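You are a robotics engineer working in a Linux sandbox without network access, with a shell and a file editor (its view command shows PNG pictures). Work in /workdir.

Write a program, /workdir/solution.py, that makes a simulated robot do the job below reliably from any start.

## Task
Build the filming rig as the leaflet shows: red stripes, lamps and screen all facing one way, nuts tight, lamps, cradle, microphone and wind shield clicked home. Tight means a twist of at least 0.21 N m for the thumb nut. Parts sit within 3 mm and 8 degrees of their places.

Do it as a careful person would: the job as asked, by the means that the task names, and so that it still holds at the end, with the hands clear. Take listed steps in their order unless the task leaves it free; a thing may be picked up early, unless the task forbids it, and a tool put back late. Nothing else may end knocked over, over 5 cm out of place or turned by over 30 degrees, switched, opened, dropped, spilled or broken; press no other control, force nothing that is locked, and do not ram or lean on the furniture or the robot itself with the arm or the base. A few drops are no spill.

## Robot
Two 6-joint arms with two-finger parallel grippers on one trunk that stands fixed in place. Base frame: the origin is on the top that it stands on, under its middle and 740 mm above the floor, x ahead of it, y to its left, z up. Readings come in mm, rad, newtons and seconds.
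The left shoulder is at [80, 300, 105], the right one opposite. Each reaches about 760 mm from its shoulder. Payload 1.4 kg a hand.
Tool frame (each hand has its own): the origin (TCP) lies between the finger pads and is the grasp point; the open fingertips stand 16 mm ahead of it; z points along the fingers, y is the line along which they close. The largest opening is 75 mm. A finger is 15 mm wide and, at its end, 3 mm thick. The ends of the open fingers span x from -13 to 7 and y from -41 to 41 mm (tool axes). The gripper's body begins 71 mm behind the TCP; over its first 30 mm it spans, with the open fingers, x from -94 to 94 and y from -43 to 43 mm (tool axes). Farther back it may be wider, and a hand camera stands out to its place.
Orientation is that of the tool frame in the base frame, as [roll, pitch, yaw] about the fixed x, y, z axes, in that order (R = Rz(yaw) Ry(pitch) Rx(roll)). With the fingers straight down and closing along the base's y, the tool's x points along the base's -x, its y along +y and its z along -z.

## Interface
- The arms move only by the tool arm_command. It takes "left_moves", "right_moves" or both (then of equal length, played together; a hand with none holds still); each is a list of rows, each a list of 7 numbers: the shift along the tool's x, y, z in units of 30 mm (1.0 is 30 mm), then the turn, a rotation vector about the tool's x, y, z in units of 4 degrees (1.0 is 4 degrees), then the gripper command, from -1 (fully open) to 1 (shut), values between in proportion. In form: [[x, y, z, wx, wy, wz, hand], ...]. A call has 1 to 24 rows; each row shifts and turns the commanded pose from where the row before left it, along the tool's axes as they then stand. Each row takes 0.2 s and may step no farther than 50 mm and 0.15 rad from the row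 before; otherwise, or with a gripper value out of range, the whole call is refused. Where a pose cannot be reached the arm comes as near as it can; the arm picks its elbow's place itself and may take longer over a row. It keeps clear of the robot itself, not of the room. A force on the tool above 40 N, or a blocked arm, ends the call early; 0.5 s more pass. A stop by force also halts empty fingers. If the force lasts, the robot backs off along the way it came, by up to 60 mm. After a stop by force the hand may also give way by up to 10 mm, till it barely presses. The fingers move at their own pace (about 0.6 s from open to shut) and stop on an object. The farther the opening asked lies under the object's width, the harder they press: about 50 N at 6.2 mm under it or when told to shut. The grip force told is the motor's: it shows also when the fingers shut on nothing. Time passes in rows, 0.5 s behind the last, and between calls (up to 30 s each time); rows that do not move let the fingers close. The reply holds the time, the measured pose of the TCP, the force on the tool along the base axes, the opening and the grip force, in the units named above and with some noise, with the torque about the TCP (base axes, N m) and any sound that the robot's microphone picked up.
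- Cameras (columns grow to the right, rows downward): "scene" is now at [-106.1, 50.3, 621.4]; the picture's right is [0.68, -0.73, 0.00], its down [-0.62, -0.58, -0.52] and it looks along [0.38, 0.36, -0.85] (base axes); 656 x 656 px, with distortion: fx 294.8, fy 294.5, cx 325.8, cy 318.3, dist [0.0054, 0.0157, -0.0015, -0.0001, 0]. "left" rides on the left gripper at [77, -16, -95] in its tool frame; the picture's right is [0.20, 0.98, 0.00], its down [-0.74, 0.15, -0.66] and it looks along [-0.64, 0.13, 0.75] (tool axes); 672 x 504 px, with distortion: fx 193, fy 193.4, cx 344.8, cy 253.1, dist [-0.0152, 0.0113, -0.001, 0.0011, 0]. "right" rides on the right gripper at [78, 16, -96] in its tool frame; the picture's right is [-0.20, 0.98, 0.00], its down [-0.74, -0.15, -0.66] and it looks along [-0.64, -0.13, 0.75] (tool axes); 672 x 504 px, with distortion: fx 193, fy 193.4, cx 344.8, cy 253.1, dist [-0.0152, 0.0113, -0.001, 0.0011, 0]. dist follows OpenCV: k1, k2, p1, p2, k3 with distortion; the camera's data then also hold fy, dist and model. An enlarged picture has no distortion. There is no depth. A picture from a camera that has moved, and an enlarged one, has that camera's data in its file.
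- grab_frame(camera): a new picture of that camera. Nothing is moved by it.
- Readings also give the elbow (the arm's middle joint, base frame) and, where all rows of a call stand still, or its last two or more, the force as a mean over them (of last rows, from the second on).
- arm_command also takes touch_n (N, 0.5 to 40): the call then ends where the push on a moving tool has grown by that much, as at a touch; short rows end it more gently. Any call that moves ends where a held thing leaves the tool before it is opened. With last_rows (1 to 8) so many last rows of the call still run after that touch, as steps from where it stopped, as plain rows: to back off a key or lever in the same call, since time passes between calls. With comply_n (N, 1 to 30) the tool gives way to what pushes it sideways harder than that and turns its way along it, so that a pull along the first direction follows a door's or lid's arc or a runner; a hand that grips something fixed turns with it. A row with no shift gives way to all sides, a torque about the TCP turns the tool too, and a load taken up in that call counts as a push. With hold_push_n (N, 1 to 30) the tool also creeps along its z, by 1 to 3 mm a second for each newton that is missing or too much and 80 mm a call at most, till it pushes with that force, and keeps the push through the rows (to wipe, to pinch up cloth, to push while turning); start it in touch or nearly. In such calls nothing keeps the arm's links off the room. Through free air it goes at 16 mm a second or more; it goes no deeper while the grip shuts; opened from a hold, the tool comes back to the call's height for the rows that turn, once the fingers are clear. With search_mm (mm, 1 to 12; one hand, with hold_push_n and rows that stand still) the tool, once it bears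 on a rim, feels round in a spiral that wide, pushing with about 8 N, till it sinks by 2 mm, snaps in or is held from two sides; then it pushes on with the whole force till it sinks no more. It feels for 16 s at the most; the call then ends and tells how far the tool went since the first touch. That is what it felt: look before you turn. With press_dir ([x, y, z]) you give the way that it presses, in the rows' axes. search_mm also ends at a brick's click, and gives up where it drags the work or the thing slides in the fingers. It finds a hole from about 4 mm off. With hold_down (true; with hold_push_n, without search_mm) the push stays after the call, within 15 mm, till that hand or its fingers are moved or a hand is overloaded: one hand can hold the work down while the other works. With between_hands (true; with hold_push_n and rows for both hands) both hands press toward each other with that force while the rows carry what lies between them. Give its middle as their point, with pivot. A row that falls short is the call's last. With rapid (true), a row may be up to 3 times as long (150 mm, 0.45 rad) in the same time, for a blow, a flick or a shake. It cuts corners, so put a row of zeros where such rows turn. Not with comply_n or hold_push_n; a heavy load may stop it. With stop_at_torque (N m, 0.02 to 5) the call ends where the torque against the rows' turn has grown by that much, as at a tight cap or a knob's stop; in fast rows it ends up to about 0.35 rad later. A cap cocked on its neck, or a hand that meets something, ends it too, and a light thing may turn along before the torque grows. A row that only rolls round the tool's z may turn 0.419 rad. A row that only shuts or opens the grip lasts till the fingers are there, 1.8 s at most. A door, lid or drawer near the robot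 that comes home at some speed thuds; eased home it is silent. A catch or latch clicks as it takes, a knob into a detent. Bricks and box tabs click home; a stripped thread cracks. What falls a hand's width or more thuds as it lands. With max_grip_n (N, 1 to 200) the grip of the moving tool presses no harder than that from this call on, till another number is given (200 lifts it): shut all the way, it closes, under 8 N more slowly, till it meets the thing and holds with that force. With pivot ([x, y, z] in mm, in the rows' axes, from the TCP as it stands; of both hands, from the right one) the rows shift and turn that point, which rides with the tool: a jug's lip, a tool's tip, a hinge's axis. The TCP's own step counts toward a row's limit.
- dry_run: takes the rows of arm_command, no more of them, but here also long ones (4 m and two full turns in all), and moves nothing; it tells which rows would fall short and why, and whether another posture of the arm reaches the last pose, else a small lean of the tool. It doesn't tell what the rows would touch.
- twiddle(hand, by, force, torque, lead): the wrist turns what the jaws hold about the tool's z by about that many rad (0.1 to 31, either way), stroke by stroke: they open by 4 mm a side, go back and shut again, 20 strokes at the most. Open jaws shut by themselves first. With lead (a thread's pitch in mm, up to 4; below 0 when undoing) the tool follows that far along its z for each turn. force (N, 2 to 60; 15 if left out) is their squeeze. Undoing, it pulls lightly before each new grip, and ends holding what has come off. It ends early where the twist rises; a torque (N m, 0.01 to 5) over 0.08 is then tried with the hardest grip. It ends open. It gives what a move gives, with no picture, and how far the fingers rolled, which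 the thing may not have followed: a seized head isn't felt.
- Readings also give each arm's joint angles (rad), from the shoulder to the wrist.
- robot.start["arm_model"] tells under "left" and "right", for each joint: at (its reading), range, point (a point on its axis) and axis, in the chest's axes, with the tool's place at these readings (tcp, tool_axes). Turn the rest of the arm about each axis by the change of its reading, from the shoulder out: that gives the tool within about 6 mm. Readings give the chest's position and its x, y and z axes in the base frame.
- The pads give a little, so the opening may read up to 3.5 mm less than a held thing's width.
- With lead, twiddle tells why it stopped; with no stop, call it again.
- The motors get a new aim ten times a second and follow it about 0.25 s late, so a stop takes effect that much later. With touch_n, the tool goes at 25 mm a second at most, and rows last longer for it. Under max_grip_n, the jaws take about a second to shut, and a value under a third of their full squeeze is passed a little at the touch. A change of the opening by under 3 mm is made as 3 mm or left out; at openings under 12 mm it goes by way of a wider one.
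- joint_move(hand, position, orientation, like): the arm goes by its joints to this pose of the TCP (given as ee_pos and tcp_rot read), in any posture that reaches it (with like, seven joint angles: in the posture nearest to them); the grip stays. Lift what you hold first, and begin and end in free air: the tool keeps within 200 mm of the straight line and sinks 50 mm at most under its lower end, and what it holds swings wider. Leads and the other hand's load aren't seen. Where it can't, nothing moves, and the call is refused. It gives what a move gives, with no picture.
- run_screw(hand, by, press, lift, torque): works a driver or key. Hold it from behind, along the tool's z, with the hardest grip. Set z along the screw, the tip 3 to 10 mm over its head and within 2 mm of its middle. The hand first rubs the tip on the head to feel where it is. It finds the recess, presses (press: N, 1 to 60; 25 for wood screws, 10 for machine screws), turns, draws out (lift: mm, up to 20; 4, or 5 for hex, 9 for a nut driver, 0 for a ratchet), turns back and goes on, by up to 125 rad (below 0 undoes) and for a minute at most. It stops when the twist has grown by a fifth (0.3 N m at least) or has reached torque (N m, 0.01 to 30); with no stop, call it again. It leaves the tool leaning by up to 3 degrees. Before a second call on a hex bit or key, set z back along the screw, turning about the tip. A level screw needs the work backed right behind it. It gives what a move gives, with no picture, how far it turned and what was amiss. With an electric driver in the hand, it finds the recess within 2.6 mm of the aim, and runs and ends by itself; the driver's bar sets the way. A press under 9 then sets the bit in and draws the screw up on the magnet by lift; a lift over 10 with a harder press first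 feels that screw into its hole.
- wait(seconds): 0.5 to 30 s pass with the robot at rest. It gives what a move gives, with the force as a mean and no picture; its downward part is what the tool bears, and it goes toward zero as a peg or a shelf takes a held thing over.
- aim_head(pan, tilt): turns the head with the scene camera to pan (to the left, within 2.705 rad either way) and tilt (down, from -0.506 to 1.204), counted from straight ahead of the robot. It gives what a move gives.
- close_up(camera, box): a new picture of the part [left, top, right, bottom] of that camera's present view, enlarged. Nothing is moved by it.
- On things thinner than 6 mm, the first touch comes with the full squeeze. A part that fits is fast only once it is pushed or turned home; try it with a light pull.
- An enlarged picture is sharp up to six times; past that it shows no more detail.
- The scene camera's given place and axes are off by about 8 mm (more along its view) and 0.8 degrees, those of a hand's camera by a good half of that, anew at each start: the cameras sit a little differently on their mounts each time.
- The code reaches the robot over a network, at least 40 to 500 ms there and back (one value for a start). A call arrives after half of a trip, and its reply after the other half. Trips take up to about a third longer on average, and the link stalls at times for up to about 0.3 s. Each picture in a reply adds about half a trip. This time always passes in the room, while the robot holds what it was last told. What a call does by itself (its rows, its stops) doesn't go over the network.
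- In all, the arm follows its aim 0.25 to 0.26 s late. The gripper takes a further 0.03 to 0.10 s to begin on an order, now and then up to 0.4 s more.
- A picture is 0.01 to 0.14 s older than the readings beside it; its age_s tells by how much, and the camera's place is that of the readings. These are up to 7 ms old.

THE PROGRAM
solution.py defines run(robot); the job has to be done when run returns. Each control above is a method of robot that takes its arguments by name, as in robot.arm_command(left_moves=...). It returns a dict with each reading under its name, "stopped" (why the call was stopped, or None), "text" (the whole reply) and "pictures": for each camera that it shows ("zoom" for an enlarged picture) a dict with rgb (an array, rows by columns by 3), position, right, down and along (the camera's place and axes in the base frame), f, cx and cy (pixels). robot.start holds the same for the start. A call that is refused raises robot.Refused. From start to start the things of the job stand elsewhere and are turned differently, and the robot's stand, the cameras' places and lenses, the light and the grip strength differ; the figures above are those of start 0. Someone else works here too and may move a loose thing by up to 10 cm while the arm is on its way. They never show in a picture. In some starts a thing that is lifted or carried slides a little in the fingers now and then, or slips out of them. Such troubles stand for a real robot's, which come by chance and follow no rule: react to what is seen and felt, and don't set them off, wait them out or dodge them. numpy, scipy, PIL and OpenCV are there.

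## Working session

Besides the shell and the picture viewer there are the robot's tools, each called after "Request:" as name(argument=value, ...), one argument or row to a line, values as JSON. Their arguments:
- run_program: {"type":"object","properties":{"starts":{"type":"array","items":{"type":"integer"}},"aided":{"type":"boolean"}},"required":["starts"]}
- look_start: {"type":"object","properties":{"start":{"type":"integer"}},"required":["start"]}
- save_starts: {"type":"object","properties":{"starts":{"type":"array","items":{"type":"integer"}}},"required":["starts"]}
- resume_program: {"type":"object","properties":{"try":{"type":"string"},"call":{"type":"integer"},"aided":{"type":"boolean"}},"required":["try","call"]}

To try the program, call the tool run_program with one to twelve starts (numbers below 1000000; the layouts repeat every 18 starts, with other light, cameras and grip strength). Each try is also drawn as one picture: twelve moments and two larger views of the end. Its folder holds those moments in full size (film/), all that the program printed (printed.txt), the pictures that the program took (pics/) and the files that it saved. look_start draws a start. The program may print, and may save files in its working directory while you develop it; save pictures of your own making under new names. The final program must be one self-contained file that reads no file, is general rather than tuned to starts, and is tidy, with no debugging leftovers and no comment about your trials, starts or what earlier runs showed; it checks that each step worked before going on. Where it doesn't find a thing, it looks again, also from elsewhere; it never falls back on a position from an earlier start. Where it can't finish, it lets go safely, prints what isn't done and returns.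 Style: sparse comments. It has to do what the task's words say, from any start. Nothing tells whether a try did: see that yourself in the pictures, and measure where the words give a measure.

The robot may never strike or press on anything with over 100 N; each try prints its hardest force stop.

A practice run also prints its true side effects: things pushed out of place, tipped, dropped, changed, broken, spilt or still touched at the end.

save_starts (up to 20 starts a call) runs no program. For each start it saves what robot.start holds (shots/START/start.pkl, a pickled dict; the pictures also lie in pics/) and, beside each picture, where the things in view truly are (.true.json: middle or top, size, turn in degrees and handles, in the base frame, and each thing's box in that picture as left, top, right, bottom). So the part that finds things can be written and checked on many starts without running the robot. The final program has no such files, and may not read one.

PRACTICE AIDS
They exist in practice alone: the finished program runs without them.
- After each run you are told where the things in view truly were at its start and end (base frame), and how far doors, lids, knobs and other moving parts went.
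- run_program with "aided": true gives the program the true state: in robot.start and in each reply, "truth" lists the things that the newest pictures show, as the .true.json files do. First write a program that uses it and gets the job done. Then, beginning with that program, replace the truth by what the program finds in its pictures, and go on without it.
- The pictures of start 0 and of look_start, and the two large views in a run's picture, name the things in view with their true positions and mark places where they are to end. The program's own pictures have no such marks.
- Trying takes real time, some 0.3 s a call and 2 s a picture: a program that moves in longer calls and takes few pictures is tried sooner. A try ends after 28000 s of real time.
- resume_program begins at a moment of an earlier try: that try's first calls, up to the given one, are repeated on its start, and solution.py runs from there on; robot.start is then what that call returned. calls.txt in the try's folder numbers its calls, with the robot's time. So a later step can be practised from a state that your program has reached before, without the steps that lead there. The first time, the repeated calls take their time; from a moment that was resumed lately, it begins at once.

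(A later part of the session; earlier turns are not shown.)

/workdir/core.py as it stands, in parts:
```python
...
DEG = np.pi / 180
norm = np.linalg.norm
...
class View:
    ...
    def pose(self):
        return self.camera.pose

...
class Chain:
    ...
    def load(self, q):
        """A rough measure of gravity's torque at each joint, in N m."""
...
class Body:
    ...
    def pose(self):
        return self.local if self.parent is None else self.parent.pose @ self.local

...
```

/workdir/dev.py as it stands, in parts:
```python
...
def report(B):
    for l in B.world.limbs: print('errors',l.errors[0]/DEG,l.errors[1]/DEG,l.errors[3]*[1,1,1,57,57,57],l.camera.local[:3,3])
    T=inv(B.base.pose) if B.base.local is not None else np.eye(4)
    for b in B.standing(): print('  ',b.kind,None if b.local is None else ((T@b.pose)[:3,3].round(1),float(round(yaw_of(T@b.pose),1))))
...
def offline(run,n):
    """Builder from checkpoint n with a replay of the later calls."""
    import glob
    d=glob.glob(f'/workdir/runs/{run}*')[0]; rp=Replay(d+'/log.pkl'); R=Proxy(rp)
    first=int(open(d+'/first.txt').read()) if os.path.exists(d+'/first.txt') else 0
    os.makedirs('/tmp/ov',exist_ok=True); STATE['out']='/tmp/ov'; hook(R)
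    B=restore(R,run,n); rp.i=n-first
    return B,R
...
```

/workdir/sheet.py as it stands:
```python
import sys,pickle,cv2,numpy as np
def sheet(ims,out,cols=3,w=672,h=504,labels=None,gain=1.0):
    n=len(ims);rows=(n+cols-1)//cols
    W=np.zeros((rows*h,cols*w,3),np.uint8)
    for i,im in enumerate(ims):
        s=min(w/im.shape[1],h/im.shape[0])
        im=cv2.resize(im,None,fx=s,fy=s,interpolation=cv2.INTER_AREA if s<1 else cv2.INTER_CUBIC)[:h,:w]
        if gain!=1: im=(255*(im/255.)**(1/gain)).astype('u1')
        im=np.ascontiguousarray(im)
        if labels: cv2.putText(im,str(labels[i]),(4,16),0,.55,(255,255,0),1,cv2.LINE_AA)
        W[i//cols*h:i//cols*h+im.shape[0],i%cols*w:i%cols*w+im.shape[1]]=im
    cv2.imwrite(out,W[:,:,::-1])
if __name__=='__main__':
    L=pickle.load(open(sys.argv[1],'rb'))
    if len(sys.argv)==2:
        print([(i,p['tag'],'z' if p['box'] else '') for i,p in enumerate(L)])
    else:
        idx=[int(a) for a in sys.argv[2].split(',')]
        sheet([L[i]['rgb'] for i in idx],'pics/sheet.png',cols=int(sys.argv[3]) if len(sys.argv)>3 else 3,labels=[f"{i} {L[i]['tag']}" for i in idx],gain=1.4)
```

```bash
cd /workdir; cat src/65_grasp.py src/70_task.py; cat dev.py solution.py
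```

```text
@dataclass
class Grasp:
    pose: np.ndarray        # the tool's, in the part's frame
    width: float
    drop: float             # how far the part is left to slide home by itself
    cost: float


@dataclass
class Part:
    """How a kind of part is held and set in."""
    grasps: list
    entry: float            # height over its seat at which it enters what takes it
    turns: tuple = (0,)     # turns about its axis that change nothing
    clicks: bool = False
    squeeze: float = 200
    rim: float = 0          # how far a wall beside the entry stands higher


def holds(width, points, headings, tilts, drops=(0,)):
    """Earlier points, small tilts and short drops are preferred."""
    return [Grasp(tool_pose(point, heading, tilt), width, drop, 0.6 * rank + abs(tilt) / 12 + drop / 8)
            for rank, point in enumerate(points) for heading in headings for tilt in tilts for drop in drops]


ANY_TURN, ACROSS = tuple(range(0, 360, 15)), (-90, 90)
PARTS = {
    "remote": Part(holds(29.5, [(0, 0, 19)], ACROSS, (0, 10, -10, 20)), 5.5),
    "microphone": Part(holds(21.8, [(0, 0, 44), (0, 0, 50)], (0,), (0, 10, 20)), 12, ANY_TURN, clicks=True),
    "shield": Part(holds(34, [(0, 0, 24)], (0,), (0, 10, 20)), 23, ANY_TURN, clicks=True, squeeze=6),
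    "tube": Part(holds(21.8, [(0, 0, 50), (0, 0, 60)], (0,), range(0, 45, 5), (0, 15, 30)), 110, ANY_TURN),
    "bar": Part(holds(35.6, [(0, y, 19) for y in (0, 25, -25, 45, -45, 60, -60)], ACROSS, range(-10, 25, 5)), 30),
    "nut": Part(holds(29.5, [(0, 0, 19)], (0,), (0,)), 16, ANY_TURN),
    "cradle": Part(holds(59.8, [(-7, 0, 69), (-8, 0, 72)], (0, 180), range(-10, 45, 5)), 12, clicks=True),
    "lamp": Part(holds(53.6, [(0, 0, z) for z in (52, 58, 46)], (0, 180), range(-10, 45, 5)), 12, clicks=True),
    "battery": Part(holds(35.6, [(-1, 0, 51), (0, 0, 45)], (0, 180), range(-10, 55, 5), (6, 13, 20))
                    + holds(11.7, [(0, 0, 52), (0, 0, 46)], ACROSS, range(-45, 50, 5), (13, 20)), 37, rim=10),
    "filter": Part(holds(45.6, [(-2, 0, 55), (-2, 0, 48)], (0, 180), range(-10, 55, 5), (9, 16))
                   + holds(3.4, [(0, 0, 57), (0, 0, 50)], ACROSS, range(-45, 50, 5), (9, 16)), 47),
    "phone": Part(holds(8.4, [(0, y, z) for y in (0, 20, -20, 45, -45, 58, -58) for z in (56, 42)], ACROSS, range(-45, 65, 5)), 19),
}


def choose_grasp(arm, body, seat):
    """The grasp, and a turn of the seat, that serve both ends of a part's way best."""
    part, world, chain = PARTS[body.kind], arm.world, arm.chain
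    hand = world.family(arm.tool)
    others, itself = Obstacles([b for b in world.known() if b not in hand and b is not body]), Obstacles([body])
    ends = [(body.pose, 16, lambda grasp: (0, 20, 45)),
            (seat, 8, lambda grasp: (grasp.drop, (grasp.drop + part.entry) / 2, part.entry + 3))]

    @cache
    def opened(gap):
        arm.open_to(min(75, gap))
        points = cloud(hand, arm.pose)
        arm.open_to(arm.gap)
        return points

    costs = []
    for pose, _, rises in ends:
        goals = [shifted(pose @ frame(yaw=turn) @ grasp.pose, rise * EZ)
                 for grasp in part.grasps for turn in part.turns for rise in rises(grasp)[::2]]
        q = arm.joints_for(goals).reshape(len(part.grasps), len(part.turns), 2, 6)
        room, gap = chain.room(q), np.nan_to_num(chain.self_gap(q)).min(2)
        fits = (room[..., 0] > 1.5) & (room[..., 1] > -1.5) & (gap > 3)
        room = room.min(2)
        cost = (12 - room).clip(0) / 4 + (2 - room).clip(0) + (20 - gap).clip(0) / 10 + np.abs(q[..., 5]).max(2) ** 2 / 3
        costs.append(np.where(fits, cost, np.inf))

    def best_turn(end, k):
        (pose, spare, rises), grasp = ends[end], part.grasps[k]
        points, best = opened(grasp.width + spare), (np.inf, None)
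        for i in np.argsort(costs[end][k]):
            if costs[end][k, i] >= best[0]:
                break
            T = pose @ frame(yaw=part.turns[i]) @ grasp.pose
            gap = min(others.gap(apply(shifted(T, rise * EZ), points), 8) for rise in rises(grasp))
            if end == 0:
                gap = min(gap, itself.gap(apply(T, points), 8) + 2)
            if gap > 0.8:
                best = min(best, (costs[end][k, i] + (8 - gap) / 4 + max(0, 3 - gap), part.turns[i]))
        return best

    floor = np.array([grasp.cost for grasp in part.grasps]) + costs[0].min(1) + costs[1].min(1)
    best = np.inf, None
    for k in np.argsort(floor):
        if floor[k] >= best[0]:
            break
        (pick_cost, pick_turn), (place_cost, place_turn) = best_turn(0, k), best_turn(1, k)
        grasp = part.grasps[k]
        if grasp.cost + pick_cost + place_cost < best[0]:
            best = grasp.cost + pick_cost + place_cost, (replace(grasp, pose=frame(yaw=pick_turn) @ grasp.pose), place_turn - pick_turn)
    if best[1] is None:
        raise Trouble(f"no way to hold the {body.kind}")
    return best[1]


class Seat:
    """Where a part is to end, on the thing that takes it."""

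    def __init__(self, body, parent, place):
        self.body, self.parent, self.local = body, parent, frame(place)

    @property
    def pose(self):
        return self.parent.pose @ self.local

    def offset(self):
        """How far the part is off to the side where it enters, and how high it is."""
        T, entry = inv(self.pose) @ self.body.pose, PARTS[self.body.kind].entry
        return np.r_[apply(T, EZ * max(0, entry - T[2, 3]))[:2], T[2, 3]]

    def goal(self, arm, height, aside=(0, 0)):
        """The tool's pose that holds the part at a height over the seat."""
        pose = self.pose @ frame((*aside, height)) @ inv(self.body.local)
        mouth = apply(self.pose, (*aside, max(height, PARTS[self.body.kind].entry)))
        return arm.leaned(pose, mouth, self.pose[:3, 1] if self.body.kind in ("bar", "phone") else None)


class Builder:
    def __init__(self, robot):
        self.robot = robot
        self.world = world = World()
        self.left, self.right = Arm(robot, world, "left"), Arm(robot, world, "right")
        self.eyes = {arm: Eye(arm) for arm in (self.left, self.right)}
        self.base, self.bar, self.remote, self.shield = map(world.add, ("base", "bar", "remote", "shield"))
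        self.nuts = [world.add("nut"), world.add("nut")]
        self.trays = lamp_tray, phone_tray = world.add("tray"), world.add("tray")

        def slotted(kind, tray, *place):
            return world.add(kind, tray, frame(place), (0.4, 0.4, 0.1), (0.7, 0.7, 0 if kind in ("tube", "microphone") else 1))

        self.lamps = [slotted("lamp", lamp_tray, -50, y, 8) for y in (-48, 48)]
        self.batteries = [slotted("battery", lamp_tray, 10, y, 4) for y in (-48, 48)]
        self.filters = [slotted("filter", lamp_tray, 60, y, 4) for y in (-48, 48)]
        self.phone, self.cradle = slotted("phone", phone_tray, -60, 0, 4), slotted("cradle", phone_tray, -5, 0, 8)
        self.tubes = [slotted("tube", phone_tray, 55, y, 4) for y in (0, 62)]
        self.microphone = slotted("microphone", phone_tray, 55, -62, 8)

    def standing(self):
        """The things that stand on the table, the large ones first."""
        things = [b for b in self.world.bodies if b.parent is None and b.kind != "tool"]
        return sorted(things, key=lambda b: -np.ptp(b.shape.corners[:, :2], axis=0).prod())

    def look(self, arm, points=None):
        """Takes a picture and follows all that is known in it."""
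        world, eye = self.world, self.eyes[arm]
        self.view = view = eye.picture(points)
        for body in self.standing():
            if body.local is not None:
                def loosen():
                    arm.fade(0)
                    world.loosen(body, (2, 2, 0), (0, 0, 1.5))
                if body.kind in PARTS:
                    world.loosen(body, (0.6, 0.6, 0), 0)
                body.share = eye.fit(view, world.family(body), loosen=loosen)
                if body.share > 0.55:
                    body.misses = 0
                elif body.share < 0.35 and eye.in_plain_view(view, body):
                    body.misses += 1
        for body in world.bodies:
            if body.kind in PARTS and body.parent is arm.tool:
                body.share = eye.fit(view, [body], loosen=lambda: world.loosen(body, (3, 0.5, 3), (1, 5, 1), arm.pose))

    def look_from_above(self, arm, point, heading):
        """Brings the camera over a place, heading about one way, and searches for what is not yet found."""
        poses, costs = [], []
        for turn in range(-90, 91, 30):
            for height in (205, 235, 265):
                at = np.r_[point[:2], height] - apply(frame(yaw=heading + turn), (50, 0, 0))
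                out = unit((at - arm.chain.foot) * (1, 1, 0))
                for lean in range(0, 55, 5):
                    poses.append(twisted(tool_pose(at, heading + turn, 0), np.r_[0, 0, 0, np.cross(out, EZ) * lean * DEG], at))
                    costs.append(abs(turn) / 3 + lean + height / 10)
        q = arm.joints_for(poses)
        costs = np.where((arm.chain.room(q) > 3) & (arm.chain.self_gap(q) > 10), costs, np.inf)
        for k in np.argsort(costs):
            if costs[k] < np.inf and arm.clearance(poses[k]) >= 20:
                arm.travel(poses[k])
                self.look(arm)
                for body in self.standing():
                    if (body.local is None or body.misses) and self.eyes[arm].find(self.view, body):
                        body.misses = 0
                return

    def survey(self):
        for x, y, heading in ((310, 360, 70), (300, 130, 20), (200, 50, -120), (310, 250, -70), (370, 520, -20), (220, 670, 110)):
            self.look_from_above(self.left, (x, y), heading)

    def close_look(self, arm, body, down=0):
        corners = apply(body.pose, body.shape.corners)
        corners = np.vstack([corners, corners - down * EZ])
        self.look(arm, np.vstack([corners + 14 * way for way in (EX, -EX, EY, -EY)]))

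    def pick(self, arm, body, grasp):
        part = PARTS[body.kind]

        def goal(height):
            return shifted(body.pose @ grasp.pose, height * EZ)

        clear = body.shape.corners[:, 2].max() - grasp.pose[2, 3] + 18
        arm.hand = 1 - min(75, grasp.width + 16) / 37.5
        arm.travel(goal(clear + 12))
        self.look(arm)
        arm.move(goal(clear + 3))
        arm.learn()
        self.close_look(arm, body)
        arm.move(goal(4))
        arm.learn()
        self.close_look(arm, body)
        arm.settle(goal(0), within=1, tries=2)
        arm.grip(0, max_grip_n=part.squeeze)
        if not -(4.5 if part.squeeze > 50 else 12) < arm.gap - grasp.width < 2:
            raise Trouble(f"the fingers missed the {body.kind}")
        rise = 18 + (20 - body.pose[2, 3] if body.parent else 10)
        self.take_hold(arm, body, grasp)
        arm.trim = np.zeros(6)
        arm.move(shifted(arm.pose, rise * EZ), step=5)
        self.look(arm)

    def take_hold(self, arm, body, grasp):
        """The pads centre the part between them and set it square."""
        world = self.world
        world.attach(body, arm.tool)
        world.loosen(body, (0.3, 3, 0.3), (4, 0.7, 4), arm.pose)
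        R = arm.pose[:3, :3]
        miss = between(body.pose @ grasp.pose, arm.pose)
        rows = world.relative(body, arm.tool, arm.pose[:3, 3])
        ways = np.array([np.r_[R[:, 1], 0, 0, 0], np.r_[0, 0, 0, R[:, 0]], np.r_[0, 0, 0, R[:, 2]]])
        world.measure(ways @ rows, ways @ miss, (0.2, 0.4 * DEG, 0.4 * DEG))

    def enter(self, arm, seat):
        """Lines a held part up over its seat and lowers it till it has entered."""
        body, part = seat.body, PARTS[seat.body.kind]
        top = part.entry + part.rim
        arm.travel(seat.goal(arm, top + 14))
        self.look(arm)
        for attempt in range(5):
            for height in (top + 7, top + 4):
                arm.move(seat.goal(arm, height))
                arm.learn()
                self.close_look(arm, body, height - part.entry + 5)
            for _ in range(4):
                arm.move(seat.goal(arm, top + 2))
                arm.learn()
                if norm(seat.offset()[:2]) < 0.7:
                    break
            depth = max(part.entry - 6, -2)
            arm.move(seat.goal(arm, depth), step=2)
            if seat.offset()[2] > part.entry - 2.5:
                turn = np.arange(1, 25) * np.pi / 4 + attempt
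                radius = np.r_[np.linspace(0.5, 2.5 + attempt / 2, 21), 2, 1, 0]
                arm.follow([seat.goal(arm, part.entry - 4, (r * np.cos(a), r * np.sin(a))) for r, a in zip(radius, turn)])
                arm.move(seat.goal(arm, depth), step=2)
            if seat.offset()[2] < part.entry - 2.5:
                return
        raise Trouble(f"the {body.kind} does not go in")

    def push_home(self, arm, seat, drop):
        part = PARTS[seat.body.kind]
        arm.heard = ""
        arm.move(seat.goal(arm, drop), step=4)
        for force in () if drop else (12, 19, 25, 30, 34) if part.clicks and part.squeeze > 50 else (4,):
            arm.move(seat.goal(arm, max(0, seat.offset()[2] - 2)), push=force, at=seat.pose[:3, 3])
            if arm.heard:
                break
        arm.move(seat.goal(arm, seat.offset()[2]))

    def let_go(self, arm, seat, grasp):
        body = seat.body
        clear = body.shape.corners[:, 2].max() - grasp.pose[2, 3] + 26 - grasp.drop
        self.world.put(body, seat.parent, seat.local, (0.3, 0.3, 0.5), 0.7)
        arm.grip(grasp.width + 10)
        arm.move(arm.leaned(shifted(arm.pose, clear * EZ), arm.pose[:3, 3] + clear * EZ), step=6)
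        self.look(arm)

    def press_on(self, arm, seat, grasp, forces):
        """Presses on top of a part with the shut fingers, harder each time, till it clicks."""
        top = seat.body.shape.corners[:, 2].max()
        arm.grip(8)
        tips = apply(grasp.pose, 16 * EZ)
        pose = seat.pose @ shifted(grasp.pose, top * EZ - tips)
        arm.settle(shifted(pose, 10 * EZ), within=1.5)
        arm.move(shifted(pose, 0 * EZ), step=3)
        arm.heard = ""
        for force in forces:
            arm.move(pose, push=force, at=apply(pose, 16 * EZ))
            if arm.heard:
                break
        arm.move(shifted(pose, 15 * EZ))

    def steps(self):
        base, bar, pairs = self.base, self.bar, list(zip(self.lamps, self.batteries, self.filters))
        yield Seat(self.remote, base, (*BRACKET, 12))
        yield Seat(self.microphone, base, (*SOCKET, 14))
        yield Seat(self.shield, self.microphone, (0, 0, 58))
        yield from (Seat(tube, base, (*post, 12)) for tube, post in zip(self.tubes, POSTS))
        yield Seat(bar, base, (-40, 0, 92))
        yield from (Seat(nut, base, (*post, 106)) for nut, post in zip(self.nuts, POSTS))
        yield Seat(self.cradle, bar, (0, 0, 2))
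        yield from (Seat(lamp, bar, (0, y, 2)) for lamp, y in zip(self.lamps, (-135, 135)))
        yield from (Seat(battery, lamp, (-16.5, 0, 25)) for lamp, battery, _ in pairs)
        yield from (Seat(filter_, lamp, (12.4, 0, 25)) for lamp, _, filter_ in pairs)
        yield Seat(self.phone, self.cradle, (0, 0, 40))

    def install(self, seat):
        arm = self.left
        grasp, turn = choose_grasp(arm, seat.body, seat.pose)
        seat.local = seat.local @ frame(yaw=turn)
        self.pick(arm, seat.body, grasp)
        self.enter(arm, seat)
        self.push_home(arm, seat, grasp.drop)
        self.let_go(arm, seat, grasp)
        if PARTS[seat.body.kind].clicks and not arm.heard:
            self.press_on(arm, seat, grasp, (8, 13, 19, 25, 31))
            self.look(arm)


def run(robot):
    Builder(robot).survey()
"""Dev harness: logs replies, draws fits, compares with truth."""
import sys,os,pickle,time,traceback
sys.path.insert(0,'/workdir')
import core
from core import *
np.set_printoptions(precision=2,suppress=True,linewidth=190)
class Proxy:
    def __init__(s,robot): s._r=robot; s.start=robot.start; s.Refused=robot.Refused; s.n=0; s.log=[]; s.truth={}; s.npic=0; s.times={}; s.note(robot.start)
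    def note(s,r):
        if r.get('truth'): s.last_truth=r['truth']
    def __getattr__(s,k):
        if k.startswith('_'): raise AttributeError(k)
        f=getattr(s._r,k)
        def call(**kw):
            s.n+=1; t=time.time(); r=f(**kw); s.note(r); s.times[k]=s.times.get(k,np.zeros(2))+(1,time.time()-t)
            if r.get('pictures'): s.npic+=1
            s.log.append((k,kw,r))
            if r.get('stopped') : print(f'   [{s.n}] STOP',r['stopped'])
            for key in r:
                if 'sound' in key or 'heard' in key: print(f'   [{s.n}] SOUND',key,r[key])
            return r
        return call
class Replay:
    class Refused(Exception): pass
    def __init__(s,path): s.start,s.rec=pickle.load(open(path,'rb')); s.i=0
    def __getattr__(s,k):
        if k.startswith('_'): raise AttributeError(k)
        def call(**kw):
            if s.i>=len(s.rec): raise SystemExit('end of log')
            kk,_,r=s.rec[s.i]; s.i+=1
            if kk!=k: raise SystemExit(f'diverged at {s.i}: {k} vs {kk}')
            return r
        return call
def overlay(world,view,bodies,s=1):
    im=(255*np.clip(view.rgb*0.8,0,1)**(1/1.4)).astype('u1')
    if s!=1: im=cv2.resize(im,None,fx=s,fy=s,interpolation=cv2.INTER_CUBIC)
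    bl=[b for b in world.known() if b is not view.camera]
    if bodies:
        e=Edges(view,bodies,bl,most=4000)
        if len(e.uv):
            e.measure(np.full(len(e.uv),4.)); ag=e.match(np.zeros(len(e.uv)),np.maximum(1.0,0.4*view.f[0]/e.depth))[1]
            for (u,v),a in zip((e.uv+.5)*s-.5,ag):
                cv2.circle(im,(int(u*16),int(v*16)),11,(0,255,0) if a>.3 else (255,0,255),-1,cv2.LINE_AA,4)
    return im
STATE={'view':None,'R':None,'world':None,'out':'.','verbose':True}
def flush():
    v=STATE['view']
    if v is not None:
        w=STATE['world']
        im=overlay(w,v,[b for b in w.known() if b.kind not in('camera','tool')])
        cv2.imwrite(f"{STATE['out']}/ov{v.n:04d}.jpg",im[:,:,::-1],[1,90]); STATE['view']=None
def hook(R):
    STATE['R']=R
    if getattr(core,'_hooked',0): return
    core._hooked=1
    pic=Eye.picture
    def picture(s,*a,**k):
        flush(); v=pic(s,*a,**k); v.n=STATE['R'].n; STATE['view']=v; STATE['world']=s.world; return v
    Eye.picture=picture
    take=Arm.take
    def take2(s,r): flush(); take(s,r)
    Arm.take=take2
    play=Arm.play
    def play2(s,*a,**k):
        try: play(s,*a,**k)
        finally:
            seat=STATE.get('seat'); who='/'.join(f.name for f in traceback.extract_stack()[-4:-1])
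            held=seat is not None and seat.body.parent is s.tool and norm(seat.offset())<130
            print(f'  [{STATE["R"].n}] t{s.reply["time_s"]:.0f} {who} at',s.pose[:3,3].round(),'F',s.force.round(),'gap',s.gap,*(('OFF',seat.offset().round(1),(between(seat.pose,seat.body.pose)[3:]/DEG).round(1)) if held else ()),*extra(s.reply))
    Arm.play=play2
    fit=Eye.fit
    def fit2(s,view,bodies,*a,**k):
        b=bodies[0]; rel=inv(view.pose)@b.pose; t=time.time(); r=fit(s,view,bodies,*a,**k)
        d=between(b.pose,view.pose@rel)
        seat=STATE.get('seat')
        if r==r and (STATE['verbose']>1 or r<.45 or seat is not None and b in (seat.body.root,seat.body,seat.parent.root)): print(f'   [{getattr(view,"n",0)}] fit {b.kind}+{len(bodies)-1} {r:.2f} moved {-d[:3].round(1)} {norm(d[3:])/DEG:.1f}deg {time.time()-t:.1f}s')
        return r
    Eye.fit=fit2
    find=Eye.find
    def find2(s,view,body,*a,**k):
        t=time.time(); r=find(s,view,body,*a,**k)
        if r or STATE['verbose']>1: print(f'   [{getattr(view,"n",0)}] find {body.kind} {r}',body.pose[:3,3].round() if r else '',round(yaw_of(body.pose)) if r else '',f'{time.time()-t:.1f}s')
        return r
    Eye.find=find2
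def save(R,name='log.pkl'):
    flush(); pickle.dump((R.start,R.log),open(name,'wb'))
def report(B):
    for l in B.world.limbs: print('errors',l.errors[0]/DEG,l.errors[1]/DEG,l.errors[3]*[1,1,1,57,57,57],l.camera.local[:3,3])
    T=inv(B.base.pose) if B.base.local is not None else np.eye(4)
    for b in B.standing(): print('  ',b.kind,None if b.local is None else ((T@b.pose)[:3,3].round(1),float(round(yaw_of(T@b.pose),1))))
def quiet():
    STATE['stdout']=sys.stdout; sys.stdout=open('dev.txt','w',buffering=1)
def loud(*a):
    print(*a)
    if STATE.get('stdout') is not None: print(*a,file=STATE['stdout'])
class Pk(pickle.Pickler):
    def persistent_id(s,o):
        if isinstance(o,Proxy): return 'robot'
        if isinstance(o,Shape):
            for k,v in SHAPES.items():
                if v is o: return k
def checkpoint(B,tag):
    flush(); R=STATE['R']
    with open(f'ck{R.n:04d}.pkl','wb') as f: Pk(f).dump(B)
    print(f'== [{R.n}] t={max(a.reply["time_s"] for a in B.world.limbs):.0f} {tag}')
def restore(R,run,n):
    import glob
    u=pickle.Unpickler(open(glob.glob(f'/workdir/runs/{run}*')[0]+f'/ck{n:04d}.pkl','rb')) if False else None
    class U(pickle.Unpickler):
        def persistent_load(s,k): return R if k=='robot' else SHAPES[k]
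    R.n=n
    return U(open(glob.glob(f'/workdir/runs/{run}*')[0]+f'/ck{n:04d}.pkl','rb')).load()
def extra(r): return [l for l in r['text'].split('\n') if l and not l.startswith(('left_','right_','chest','head','time','left joints','right joints','truth'))]
def st(a,tag=''):
    print(f'  [{STATE["R"].n}] t{a.reply["time_s"]:.0f} {tag} read',a.read[:3,3].round(1),'lead',between(a.read,a.aim)[:3].round(1),'F',a.force,'gap',a.gap,*extra(a.reply))
def rel(body,seat):
    d=between(seat,body.pose); return d[:3].round(2),(d[3:]/DEG).round(1)
def offline(run,n):
    """Builder from checkpoint n with a replay of the later calls."""
    import glob
    d=glob.glob(f'/workdir/runs/{run}*')[0]; rp=Replay(d+'/log.pkl'); R=Proxy(rp)
    first=int(open(d+'/first.txt').read()) if os.path.exists(d+'/first.txt') else 0
    os.makedirs('/tmp/ov',exist_ok=True); STATE['out']='/tmp/ov'; hook(R)
    B=restore(R,run,n); rp.i=n-first
    return B,R
def feed(B,R,upto,look=None):
    """Feeds logged replies to the world without planning; look(view) is called for each picture."""
    rp=R._r
    while R.n<upto and rp.i<len(rp.rec):
        k,kw,r=rp.rec[rp.i]; a=B.right if ('right_moves' in kw or kw.get('camera')=='right' or kw.get('hand')=='right') else B.left
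        if k in('grab_frame','close_up'):
            (look or B.look)(a,None if k=='grab_frame' else np.zeros((1,3)))
        else: a.take(getattr(R,k)(**kw))
import sys; sys.path.insert(0,'/workdir')
from dev import *
def run(robot):
    quiet(); R=Proxy(robot); hook(R); t=time.time()
    try:
        B=Builder(R); B.survey(); report(B); checkpoint(B,'survey'); a=B.left
        for i,seat in enumerate(B.steps()):
            STATE['seat']=seat
            if seat.body.kind=='nut':
                try: grasp,turn=choose_grasp(a,seat.body,seat.pose)
                except Trouble as e: print(e); continue
                seat.local=seat.local@frame(yaw=turn); B.pick(a,seat.body,grasp); a.travel(seat.goal(a,30)); B.look(a); checkpoint(B,'nut held'); break
            B.install(seat); checkpoint(B,f'{i} {seat.body.kind} done')
    except Exception: loud(traceback.format_exc())
    save(R); loud('real',time.time()-t,R.times)
```

```bash
cd /workdir; ls runs; cat plan_t.py lay.py ov.py; ls runs/015*/ | head -30; sed -n 1,400p runs/015_start0*/printed.txt | tail -60
```

```text
002_start1
003_start3
004_start3
005_start3
006_start3
007_start1
008_start1
009_start4
010_start4
011_start0
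011_start1
011_start4
012_start0
012_start2
013_start0
014_start0
014_start2
014_start4
015_start0
015_start2
015_start4
import sys;sys.path.insert(0,'/workdir')
from dev import *
import json
def setup(n,off=None):
    d=pickle.load(open(f'/workdir/shots/{n}/start.pkl','rb'))
    class F:
        start=d
    B=Builder(F);T={}
    for t in json.load(open(f'/workdir/shots/{n}/pics/000_scene.true.json'))['things']: T.setdefault(t['name'],[]).append(frame([*t['centre'][:2],0],yaw=t['yaw']-90))
    B.base.local=T['rig base'][0];B.bar.local=T['cross bar'][0];B.remote.local=T['shutter remote'][0]
    for b,t in zip(B.nuts,T['thumb nut']): b.local=t
    B.trays[1].local=T['phone cradle'][0]@frame([5,0,0]);a,b=T['battery pack'];B.trays[0].local=frame((a[:3,3]+b[:3,3])/2,a[:3,:3])@frame([-10,0,0])
    B.shield.local=frame((B.remote.local[:3,3]+B.base.local[:3,3]+[80,-130,0])/2)
    if off is not None: B.left.errors[0]=np.array(off)*DEG
    return B
def steps(B):
    S=[(B.remote,B.base,(30,45,12)),(B.microphone,B.base,(30,-50,14)),(B.shield,B.microphone,(0,0,58))]
    S+=[(t,B.base,(*p,12)) for t,p in zip(B.tubes,POSTS)]+[(B.bar,B.base,(-40,0,92))]+[(t,B.base,(*p,106)) for t,p in zip(B.nuts,POSTS)]
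    S+=[(B.cradle,B.bar,(0,0,2))]+[(l,B.bar,(0,y,2)) for l,y in zip(B.lamps,(-135,135))]
    S+=[(b,l,(-16.5,0,25)) for b,l in zip(B.batteries,B.lamps)]+[(b,l,(12.4,0,25)) for b,l in zip(B.filters,B.lamps)]+[(B.phone,B.cradle,(0,0,40))]
    return S
if __name__=='__main__':
  for a in sys.argv[1:]:
    n,off=map(int,a.split(':'));B=setup(n,(0,0,0,off,0,0));w=B.left;print('start',a,B.base.local[:3,3])
    for b,par,at in steps(B):
        t=time.time()
        try:
            g,turn=choose_grasp(w,b,par.pose@frame(at));G=g.pose;P=PARTS[b.kind]
            Tp=par.pose@frame(at,yaw=turn)@G;q=w.joints_for([b.pose@G,Tp,shifted(Tp,EZ*(P.entry+3))])
            hd=lambda T:round(np.arctan2(-T[0,1],T[1,1])/DEG)
            print(f'  {b.kind:10s}',G[:3,3].round(),'drop',g.drop,'head',hd(b.pose@G),hd(Tp),'tilt',round(np.arcsin(-G[2,0])/DEG),'room',w.chain.room(q).round(),'self',w.chain.self_gap(q).round(),'roll',(q[:2,5]/DEG).round(),f'{time.time()-t:.1f}s')
        except Trouble as e: print('  FAIL',e,f'{time.time()-t:.1f}s')
        b.parent,b.local=par,frame(at)
import json,glob,pickle
for s in range(18):
    seen={}
    for c in ['scene','left','right']:
        d=json.load(open(f'shots/{s}/pics/000_{c}.true.json'))
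        for t in d['things']:
            seen[(t['name'],tuple(t['centre']))]=t
    d=pickle.load(open(f'shots/{s}/start.pkl','rb'))
    print('start',s,d['head pan, tilt'],d['pictures']['scene']['position'],d['pictures']['scene']['f'],d['pictures']['left']['f'],d['pictures']['left']['rgb'].shape, d['left_ee_pos'],d['right_ee_pos'])
    print('   ', '; '.join(f"{k[0]} {[int(x) for x in k[1]]} {int(t['yaw'])}" for k,t in sorted(seen.items())))
import sys,glob,cv2
from sheet import sheet
d=sys.argv[1] if sys.argv[1].startswith('/') else glob.glob(f'runs/{sys.argv[1]}*')[0]
fs=sorted(glob.glob(d+'/ov*.jpg'))
if len(sys.argv)<3: print([int(f[-8:-4]) for f in fs]); sys.exit()
sel=[]
for a in sys.argv[2].split(','):
    lo,hi=(a.split('-')*2)[:2]; sel+=[f for f in fs if int(lo)<=int(f[-8:-4])<=int(hi)]
sel=sel[:12];c=int(sys.argv[3]) if len(sys.argv)>3 else min(3,len(sel))
sheet([cv2.imread(f)[:,:,::-1] for f in sel],'pics/sheet.png',cols=c,labels=[f[-8:-4] for f in sel])
runs/015_start0/:
calls.txt
ck0014.pkl
ck0043.pkl
ck0069.pkl
ck0102.pkl
ck0130.pkl
ck0157.pkl
ck0182.pkl
ck0209.pkl
ck0237.pkl
ck0265.pkl
ck0289.pkl
ck0315.pkl
ck0345.pkl
ck0369.pkl
ck0396.pkl
dev.txt
film
film.png
log.pkl
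ov0002.jpg
ov0004.jpg
ov0007.jpg
ov0009.jpg
ov0011.jpg
ov0014.jpg
ov0017.jpg
ov0019.jpg
ov0021.jpg
real 1106.7146866321564 {'arm_command': array([277.  , 819.33]), 'grab_frame': array([ 63.  , 104.36]), 'close_up': array([56. , 82.4])}
```

View /workdir/pics/leafA.png

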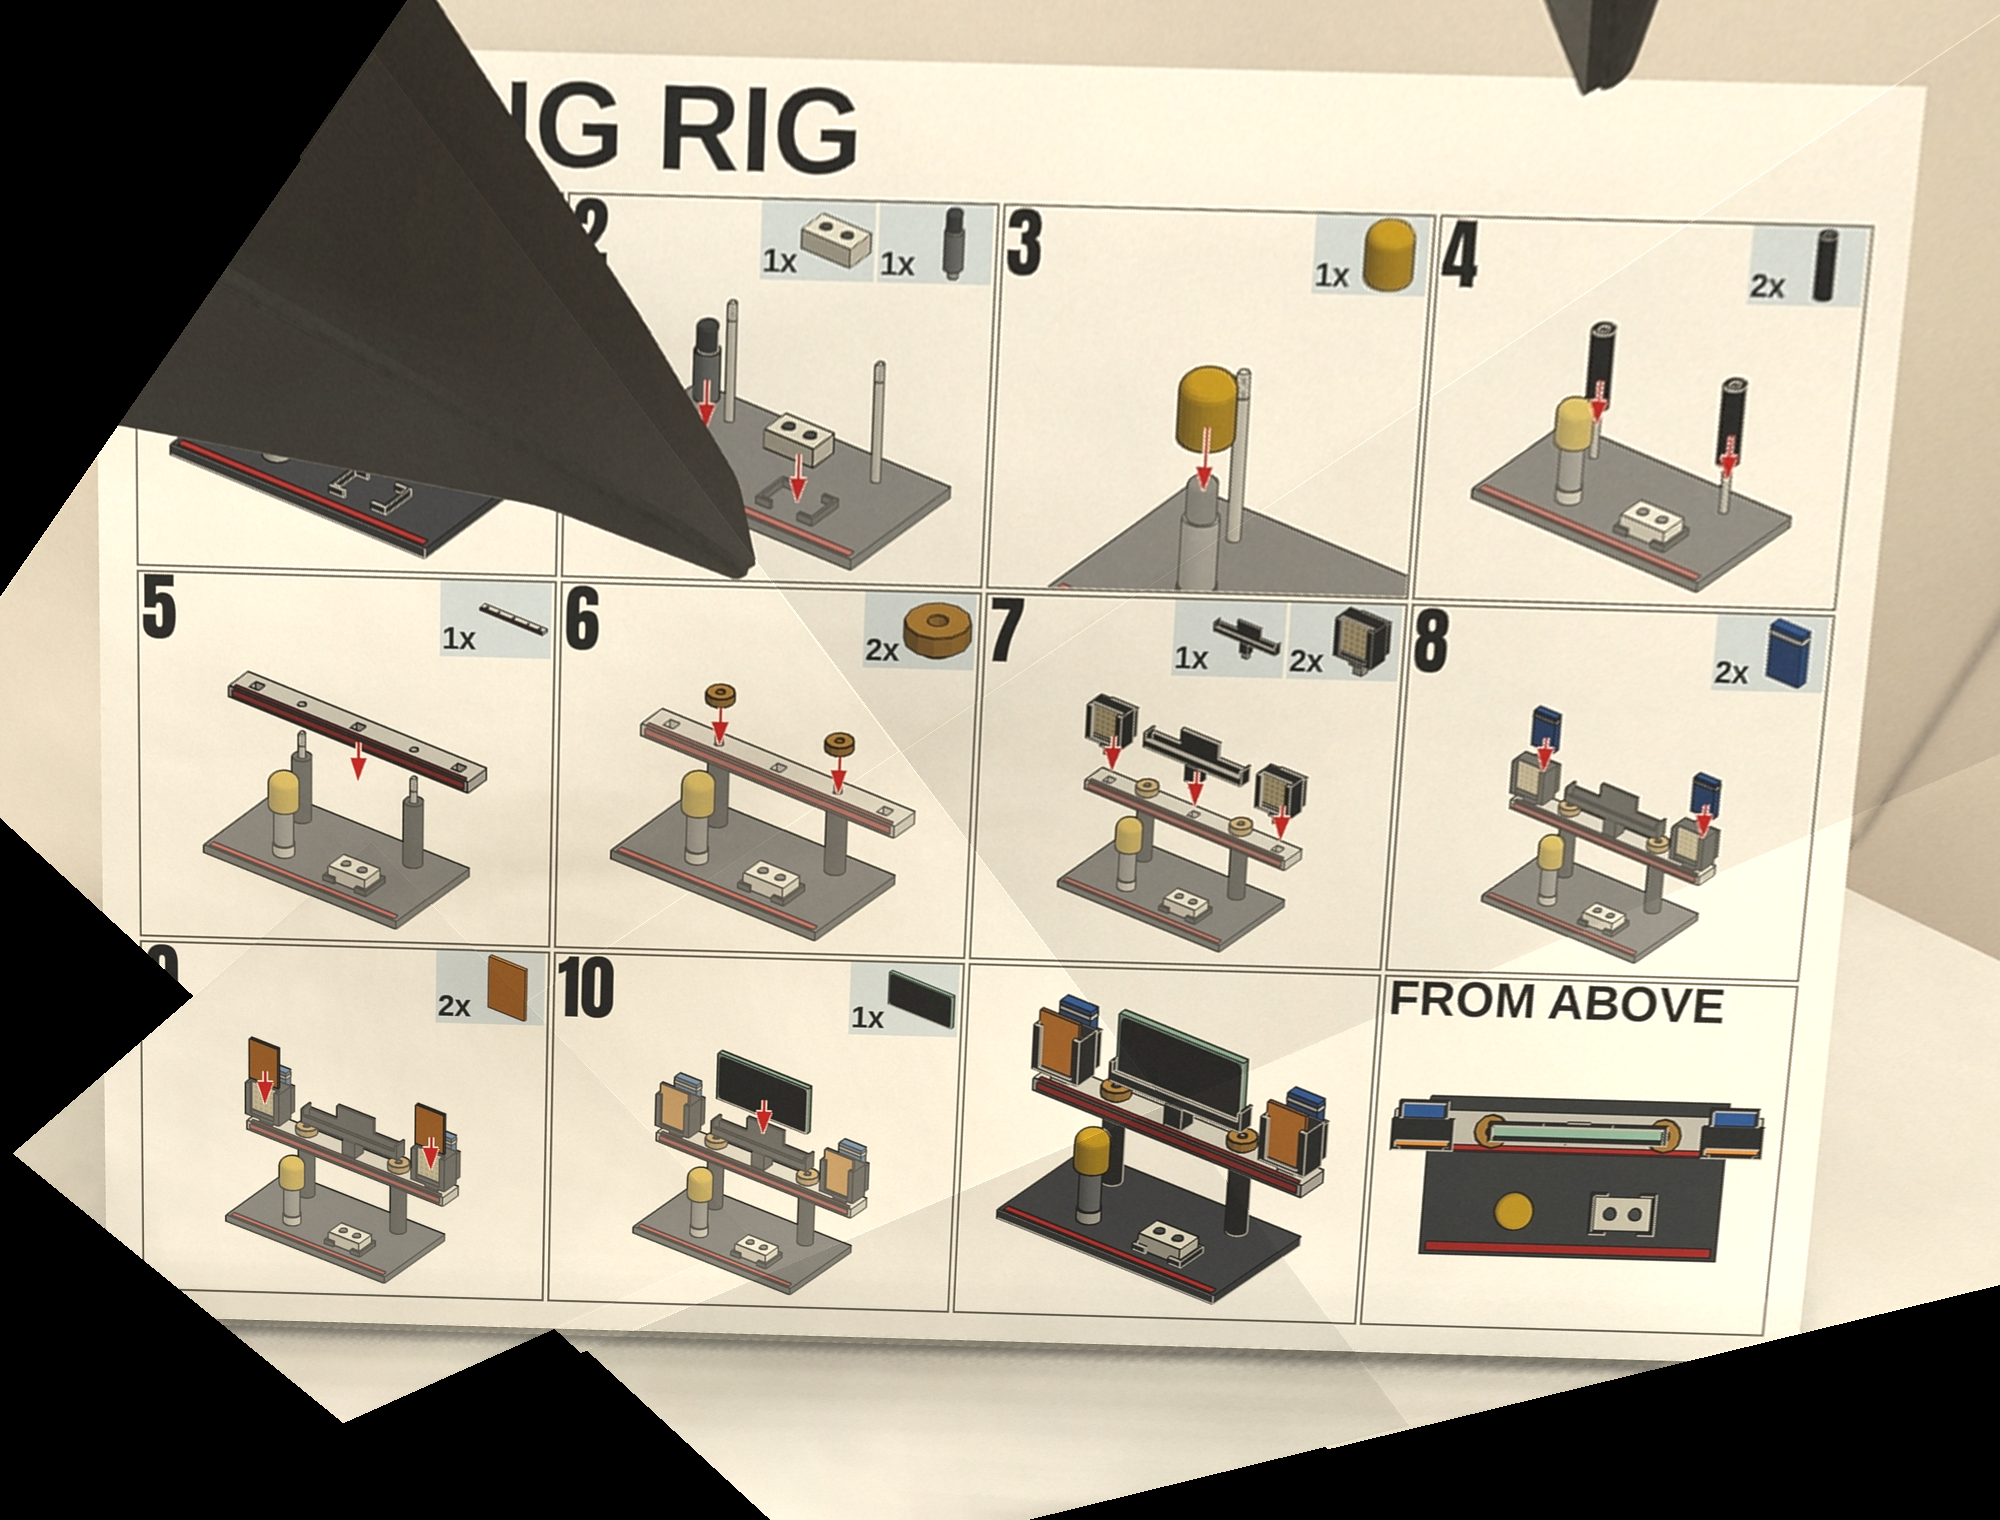

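```bash
cd /workdir; cat > t10.py <<'E'
from dev import *
B,R=offline('015_start0',182)
a=B.left
report(B)
for n in B.nuts: print(n.pose[:3,3], norm(n.pose[:3,3]-a.chain.foot), n.share, n.misses)
print(a.pose, a.chain.range/DEG)
for t in R._r.rec[-1][2].get('truth',[]): print(t)
E
python3 t10.py; grep -n "nut" runs/015_start0/dev.txt | head -20; python3 - <<'E'
import json
for t in json.load(open('/workdir/shots/0/pics/000_scene.true.json'))['things']:
    if 'nut' in t['name'] or 'base' in t['name']: print(t)
E
```

```text
errors [ 0.   -0.38 -0.54 -4.37 -3.    1.02] [-0.    0.05  0.11  0.31 -0.21  0.  ] [ 0.   -0.    0.92  0.27 -0.29  0.  ] [  83.22  -20.26 -105.3 ]
errors [-0. -0.  0. -0. -0. -0.] [-0.  0.  0.  0.  0. -0.] [-0.  0. -0. -0.  0. -0.] [ 75.32  15.27 -92.95]
   base (array([0., 0., 0.]), 0.0)
   tray (array([ -47.5, -295.9,   -0. ]), -8.2)
   tray (array([-22.6, 319.3,   0. ]), 8.2)
   nut (array([206.7, 217. ,   0. ]), 0.8)
   nut (array([157.4, 297.1,   0. ]), 0.8)
[469.39 608.05   0.  ] 512.3424856585119 0.9064754176979137 0
[421.13 688.85  -0.  ] 530.675322565784 0.7185643626449828 0
[[ -0.02  -1.     0.01 219.04]
 [ -1.     0.02   0.02 395.25]
 [ -0.02  -0.01  -1.   134.06]
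 [  0.     0.     0.     1.  ]] [[-148.  173.]
 [ -88.  118.]
 [   2.  175.]
 [ -88.   88.]
 [   2.  178.]
 [-118.  118.]]
{'name': 'rig base', 'centre': [240.0, 400.0, 61.0], 'size': [260.0, 140.0, 122.0], 'yaw': 90.0, 'tilt': 0, 'foot_top_z': [0.0, 122.0]}
{'name': 'cross bar', 'centre': [200.0, 401.0, 99.0], 'size': [320.0, 36.0, 14.0], 'yaw': 90.0, 'tilt': 0, 'foot_top_z': [92.0, 106.0]}
{'name': 'spacer tube', 'centre': [200.0, 326.0, 52.0], 'size': [22.0, 22.0, 80.0], 'yaw': 75.0, 'tilt': 0, 'foot_top_z': [12.0, 92.0]}
{'name': 'battery pack', 'centre': [184.0, 266.0, 155.0], 'size': [36.0, 12.0, 54.0], 'yaw': 90.0, 'tilt': 0, 'foot_top_z': [128.0, 182.0]}
{'name': 'warm filter', 'centre': [213.0, 266.0, 151.0], 'size': [46.0, 4.0, 62.0], 'yaw': 90.0, 'tilt': 0, 'foot_top_z': [120.0, 182.0]}
{'name': 'spacer tube', 'centre': [200.0, 475.0, 52.0], 'size': [22.0, 22.0, 80.0], 'yaw': 75.0, 'tilt': 0, 'foot_top_z': [12.0, 92.0]}
{'name': 'battery pack', 'centre': [183.0, 536.0, 155.0], 'size': [36.0, 12.0, 54.0], 'yaw': 90.0, 'tilt': 0, 'foot_top_z': [128.0, 182.0]}
{'name': 'warm filter', 'centre': [213.0, 536.0, 151.0], 'size': [46.0, 4.0, 62.0], 'yaw': 90.0, 'tilt': 0, 'foot_top_z': [120.0, 182.0]}
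{'name': 'smartphone', 'centre': [200.0, 400.0, 170.0], 'size': [147.0, 9.0, 71.0], 'yaw': 90.0, 'tilt': 0, 'foot_top_z': [134.0, 205.0]}
{'name': 'shutter remote', 'centre': [270.0, 445.0, 21.0], 'size': [50.0, 30.0, 18.0], 'yaw': 89.0, 'tilt': 0, 'foot_top_z': [12.0, 30.0]}
{'name': 'thumb nut', 'centre': [447.0, 617.0, 8.0], 'size': [30.0, 30.0, 15.0], 'yaw': 83.0, 'tilt': 0, 'foot_top_z': [0.0, 15.0]}
{'name': 'video lamp', 'centre': [196.0, 266.0, 130.0], 'size': [54.0, 44.0, 72.0], 'yaw': 90.0, 'tilt': 0, 'foot_top_z': [94.0, 166.0]}
{'name': 'thumb nut', 'centre': [398.0, 697.0, 8.0], 'size': [30.0, 30.0, 15.0], 'yaw': 105.0, 'tilt': 0, 'foot_top_z': [0.0, 15.0]}
{'name': 'video lamp', 'centre': [196.0, 536.0, 130.0], 'size': [54.0, 44.0, 72.0], 'yaw': 90.0, 'tilt': 0, 'foot_top_z': [94.0, 166.0]}
{'name': 'phone cradle', 'centre': [200.0, 401.0, 131.0], 'size': [156.0, 20.0, 74.0], 'yaw': 90.0, 'tilt': 0, 'foot_top_z': [94.0, 168.0]}
{'name': 'stick microphone', 'centre': [270.0, 350.0, 55.0], 'size': [22.0, 22.0, 81.0], 'yaw': 75.0, 'tilt': 0, 'foot_top_z': [14.0, 95.0]}
5:   [2] find nut True [482. 600.   0.] 0 0.3s
6:   [2] find nut True [438. 683.   0.] 0 0.1s
23:   nut (array([206.7, 216.5,  -0. ]), 0.7)
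24:   nut (array([158.3, 297.1,  -0. ]), 0.7)
225:no way to hold the nut
226:no way to hold the nut
{'name': 'rig base', 'centre': [240.0, 400.0, 61.0], 'size': [260.0, 140.0, 122.0], 'yaw': 90.0, 'tilt': 0, 'foot_top_z': [0.0, 122.0], 'box': [269, 237, 376, 322]}
{'name': 'thumb nut', 'centre': [447.0, 617.0, 8.0], 'size': [30.0, 30.0, 15.0], 'yaw': 83.0, 'tilt': 0, 'foot_top_z': [0.0, 15.0]}
{'name': 'thumb nut', 'centre': [398.0, 697.0, 8.0], 'size': [30.0, 30.0, 15.0], 'yaw': 105.0, 'tilt': 0, 'foot_top_z': [0.0, 15.0], 'box': [283, 194, 292, 203]}
```

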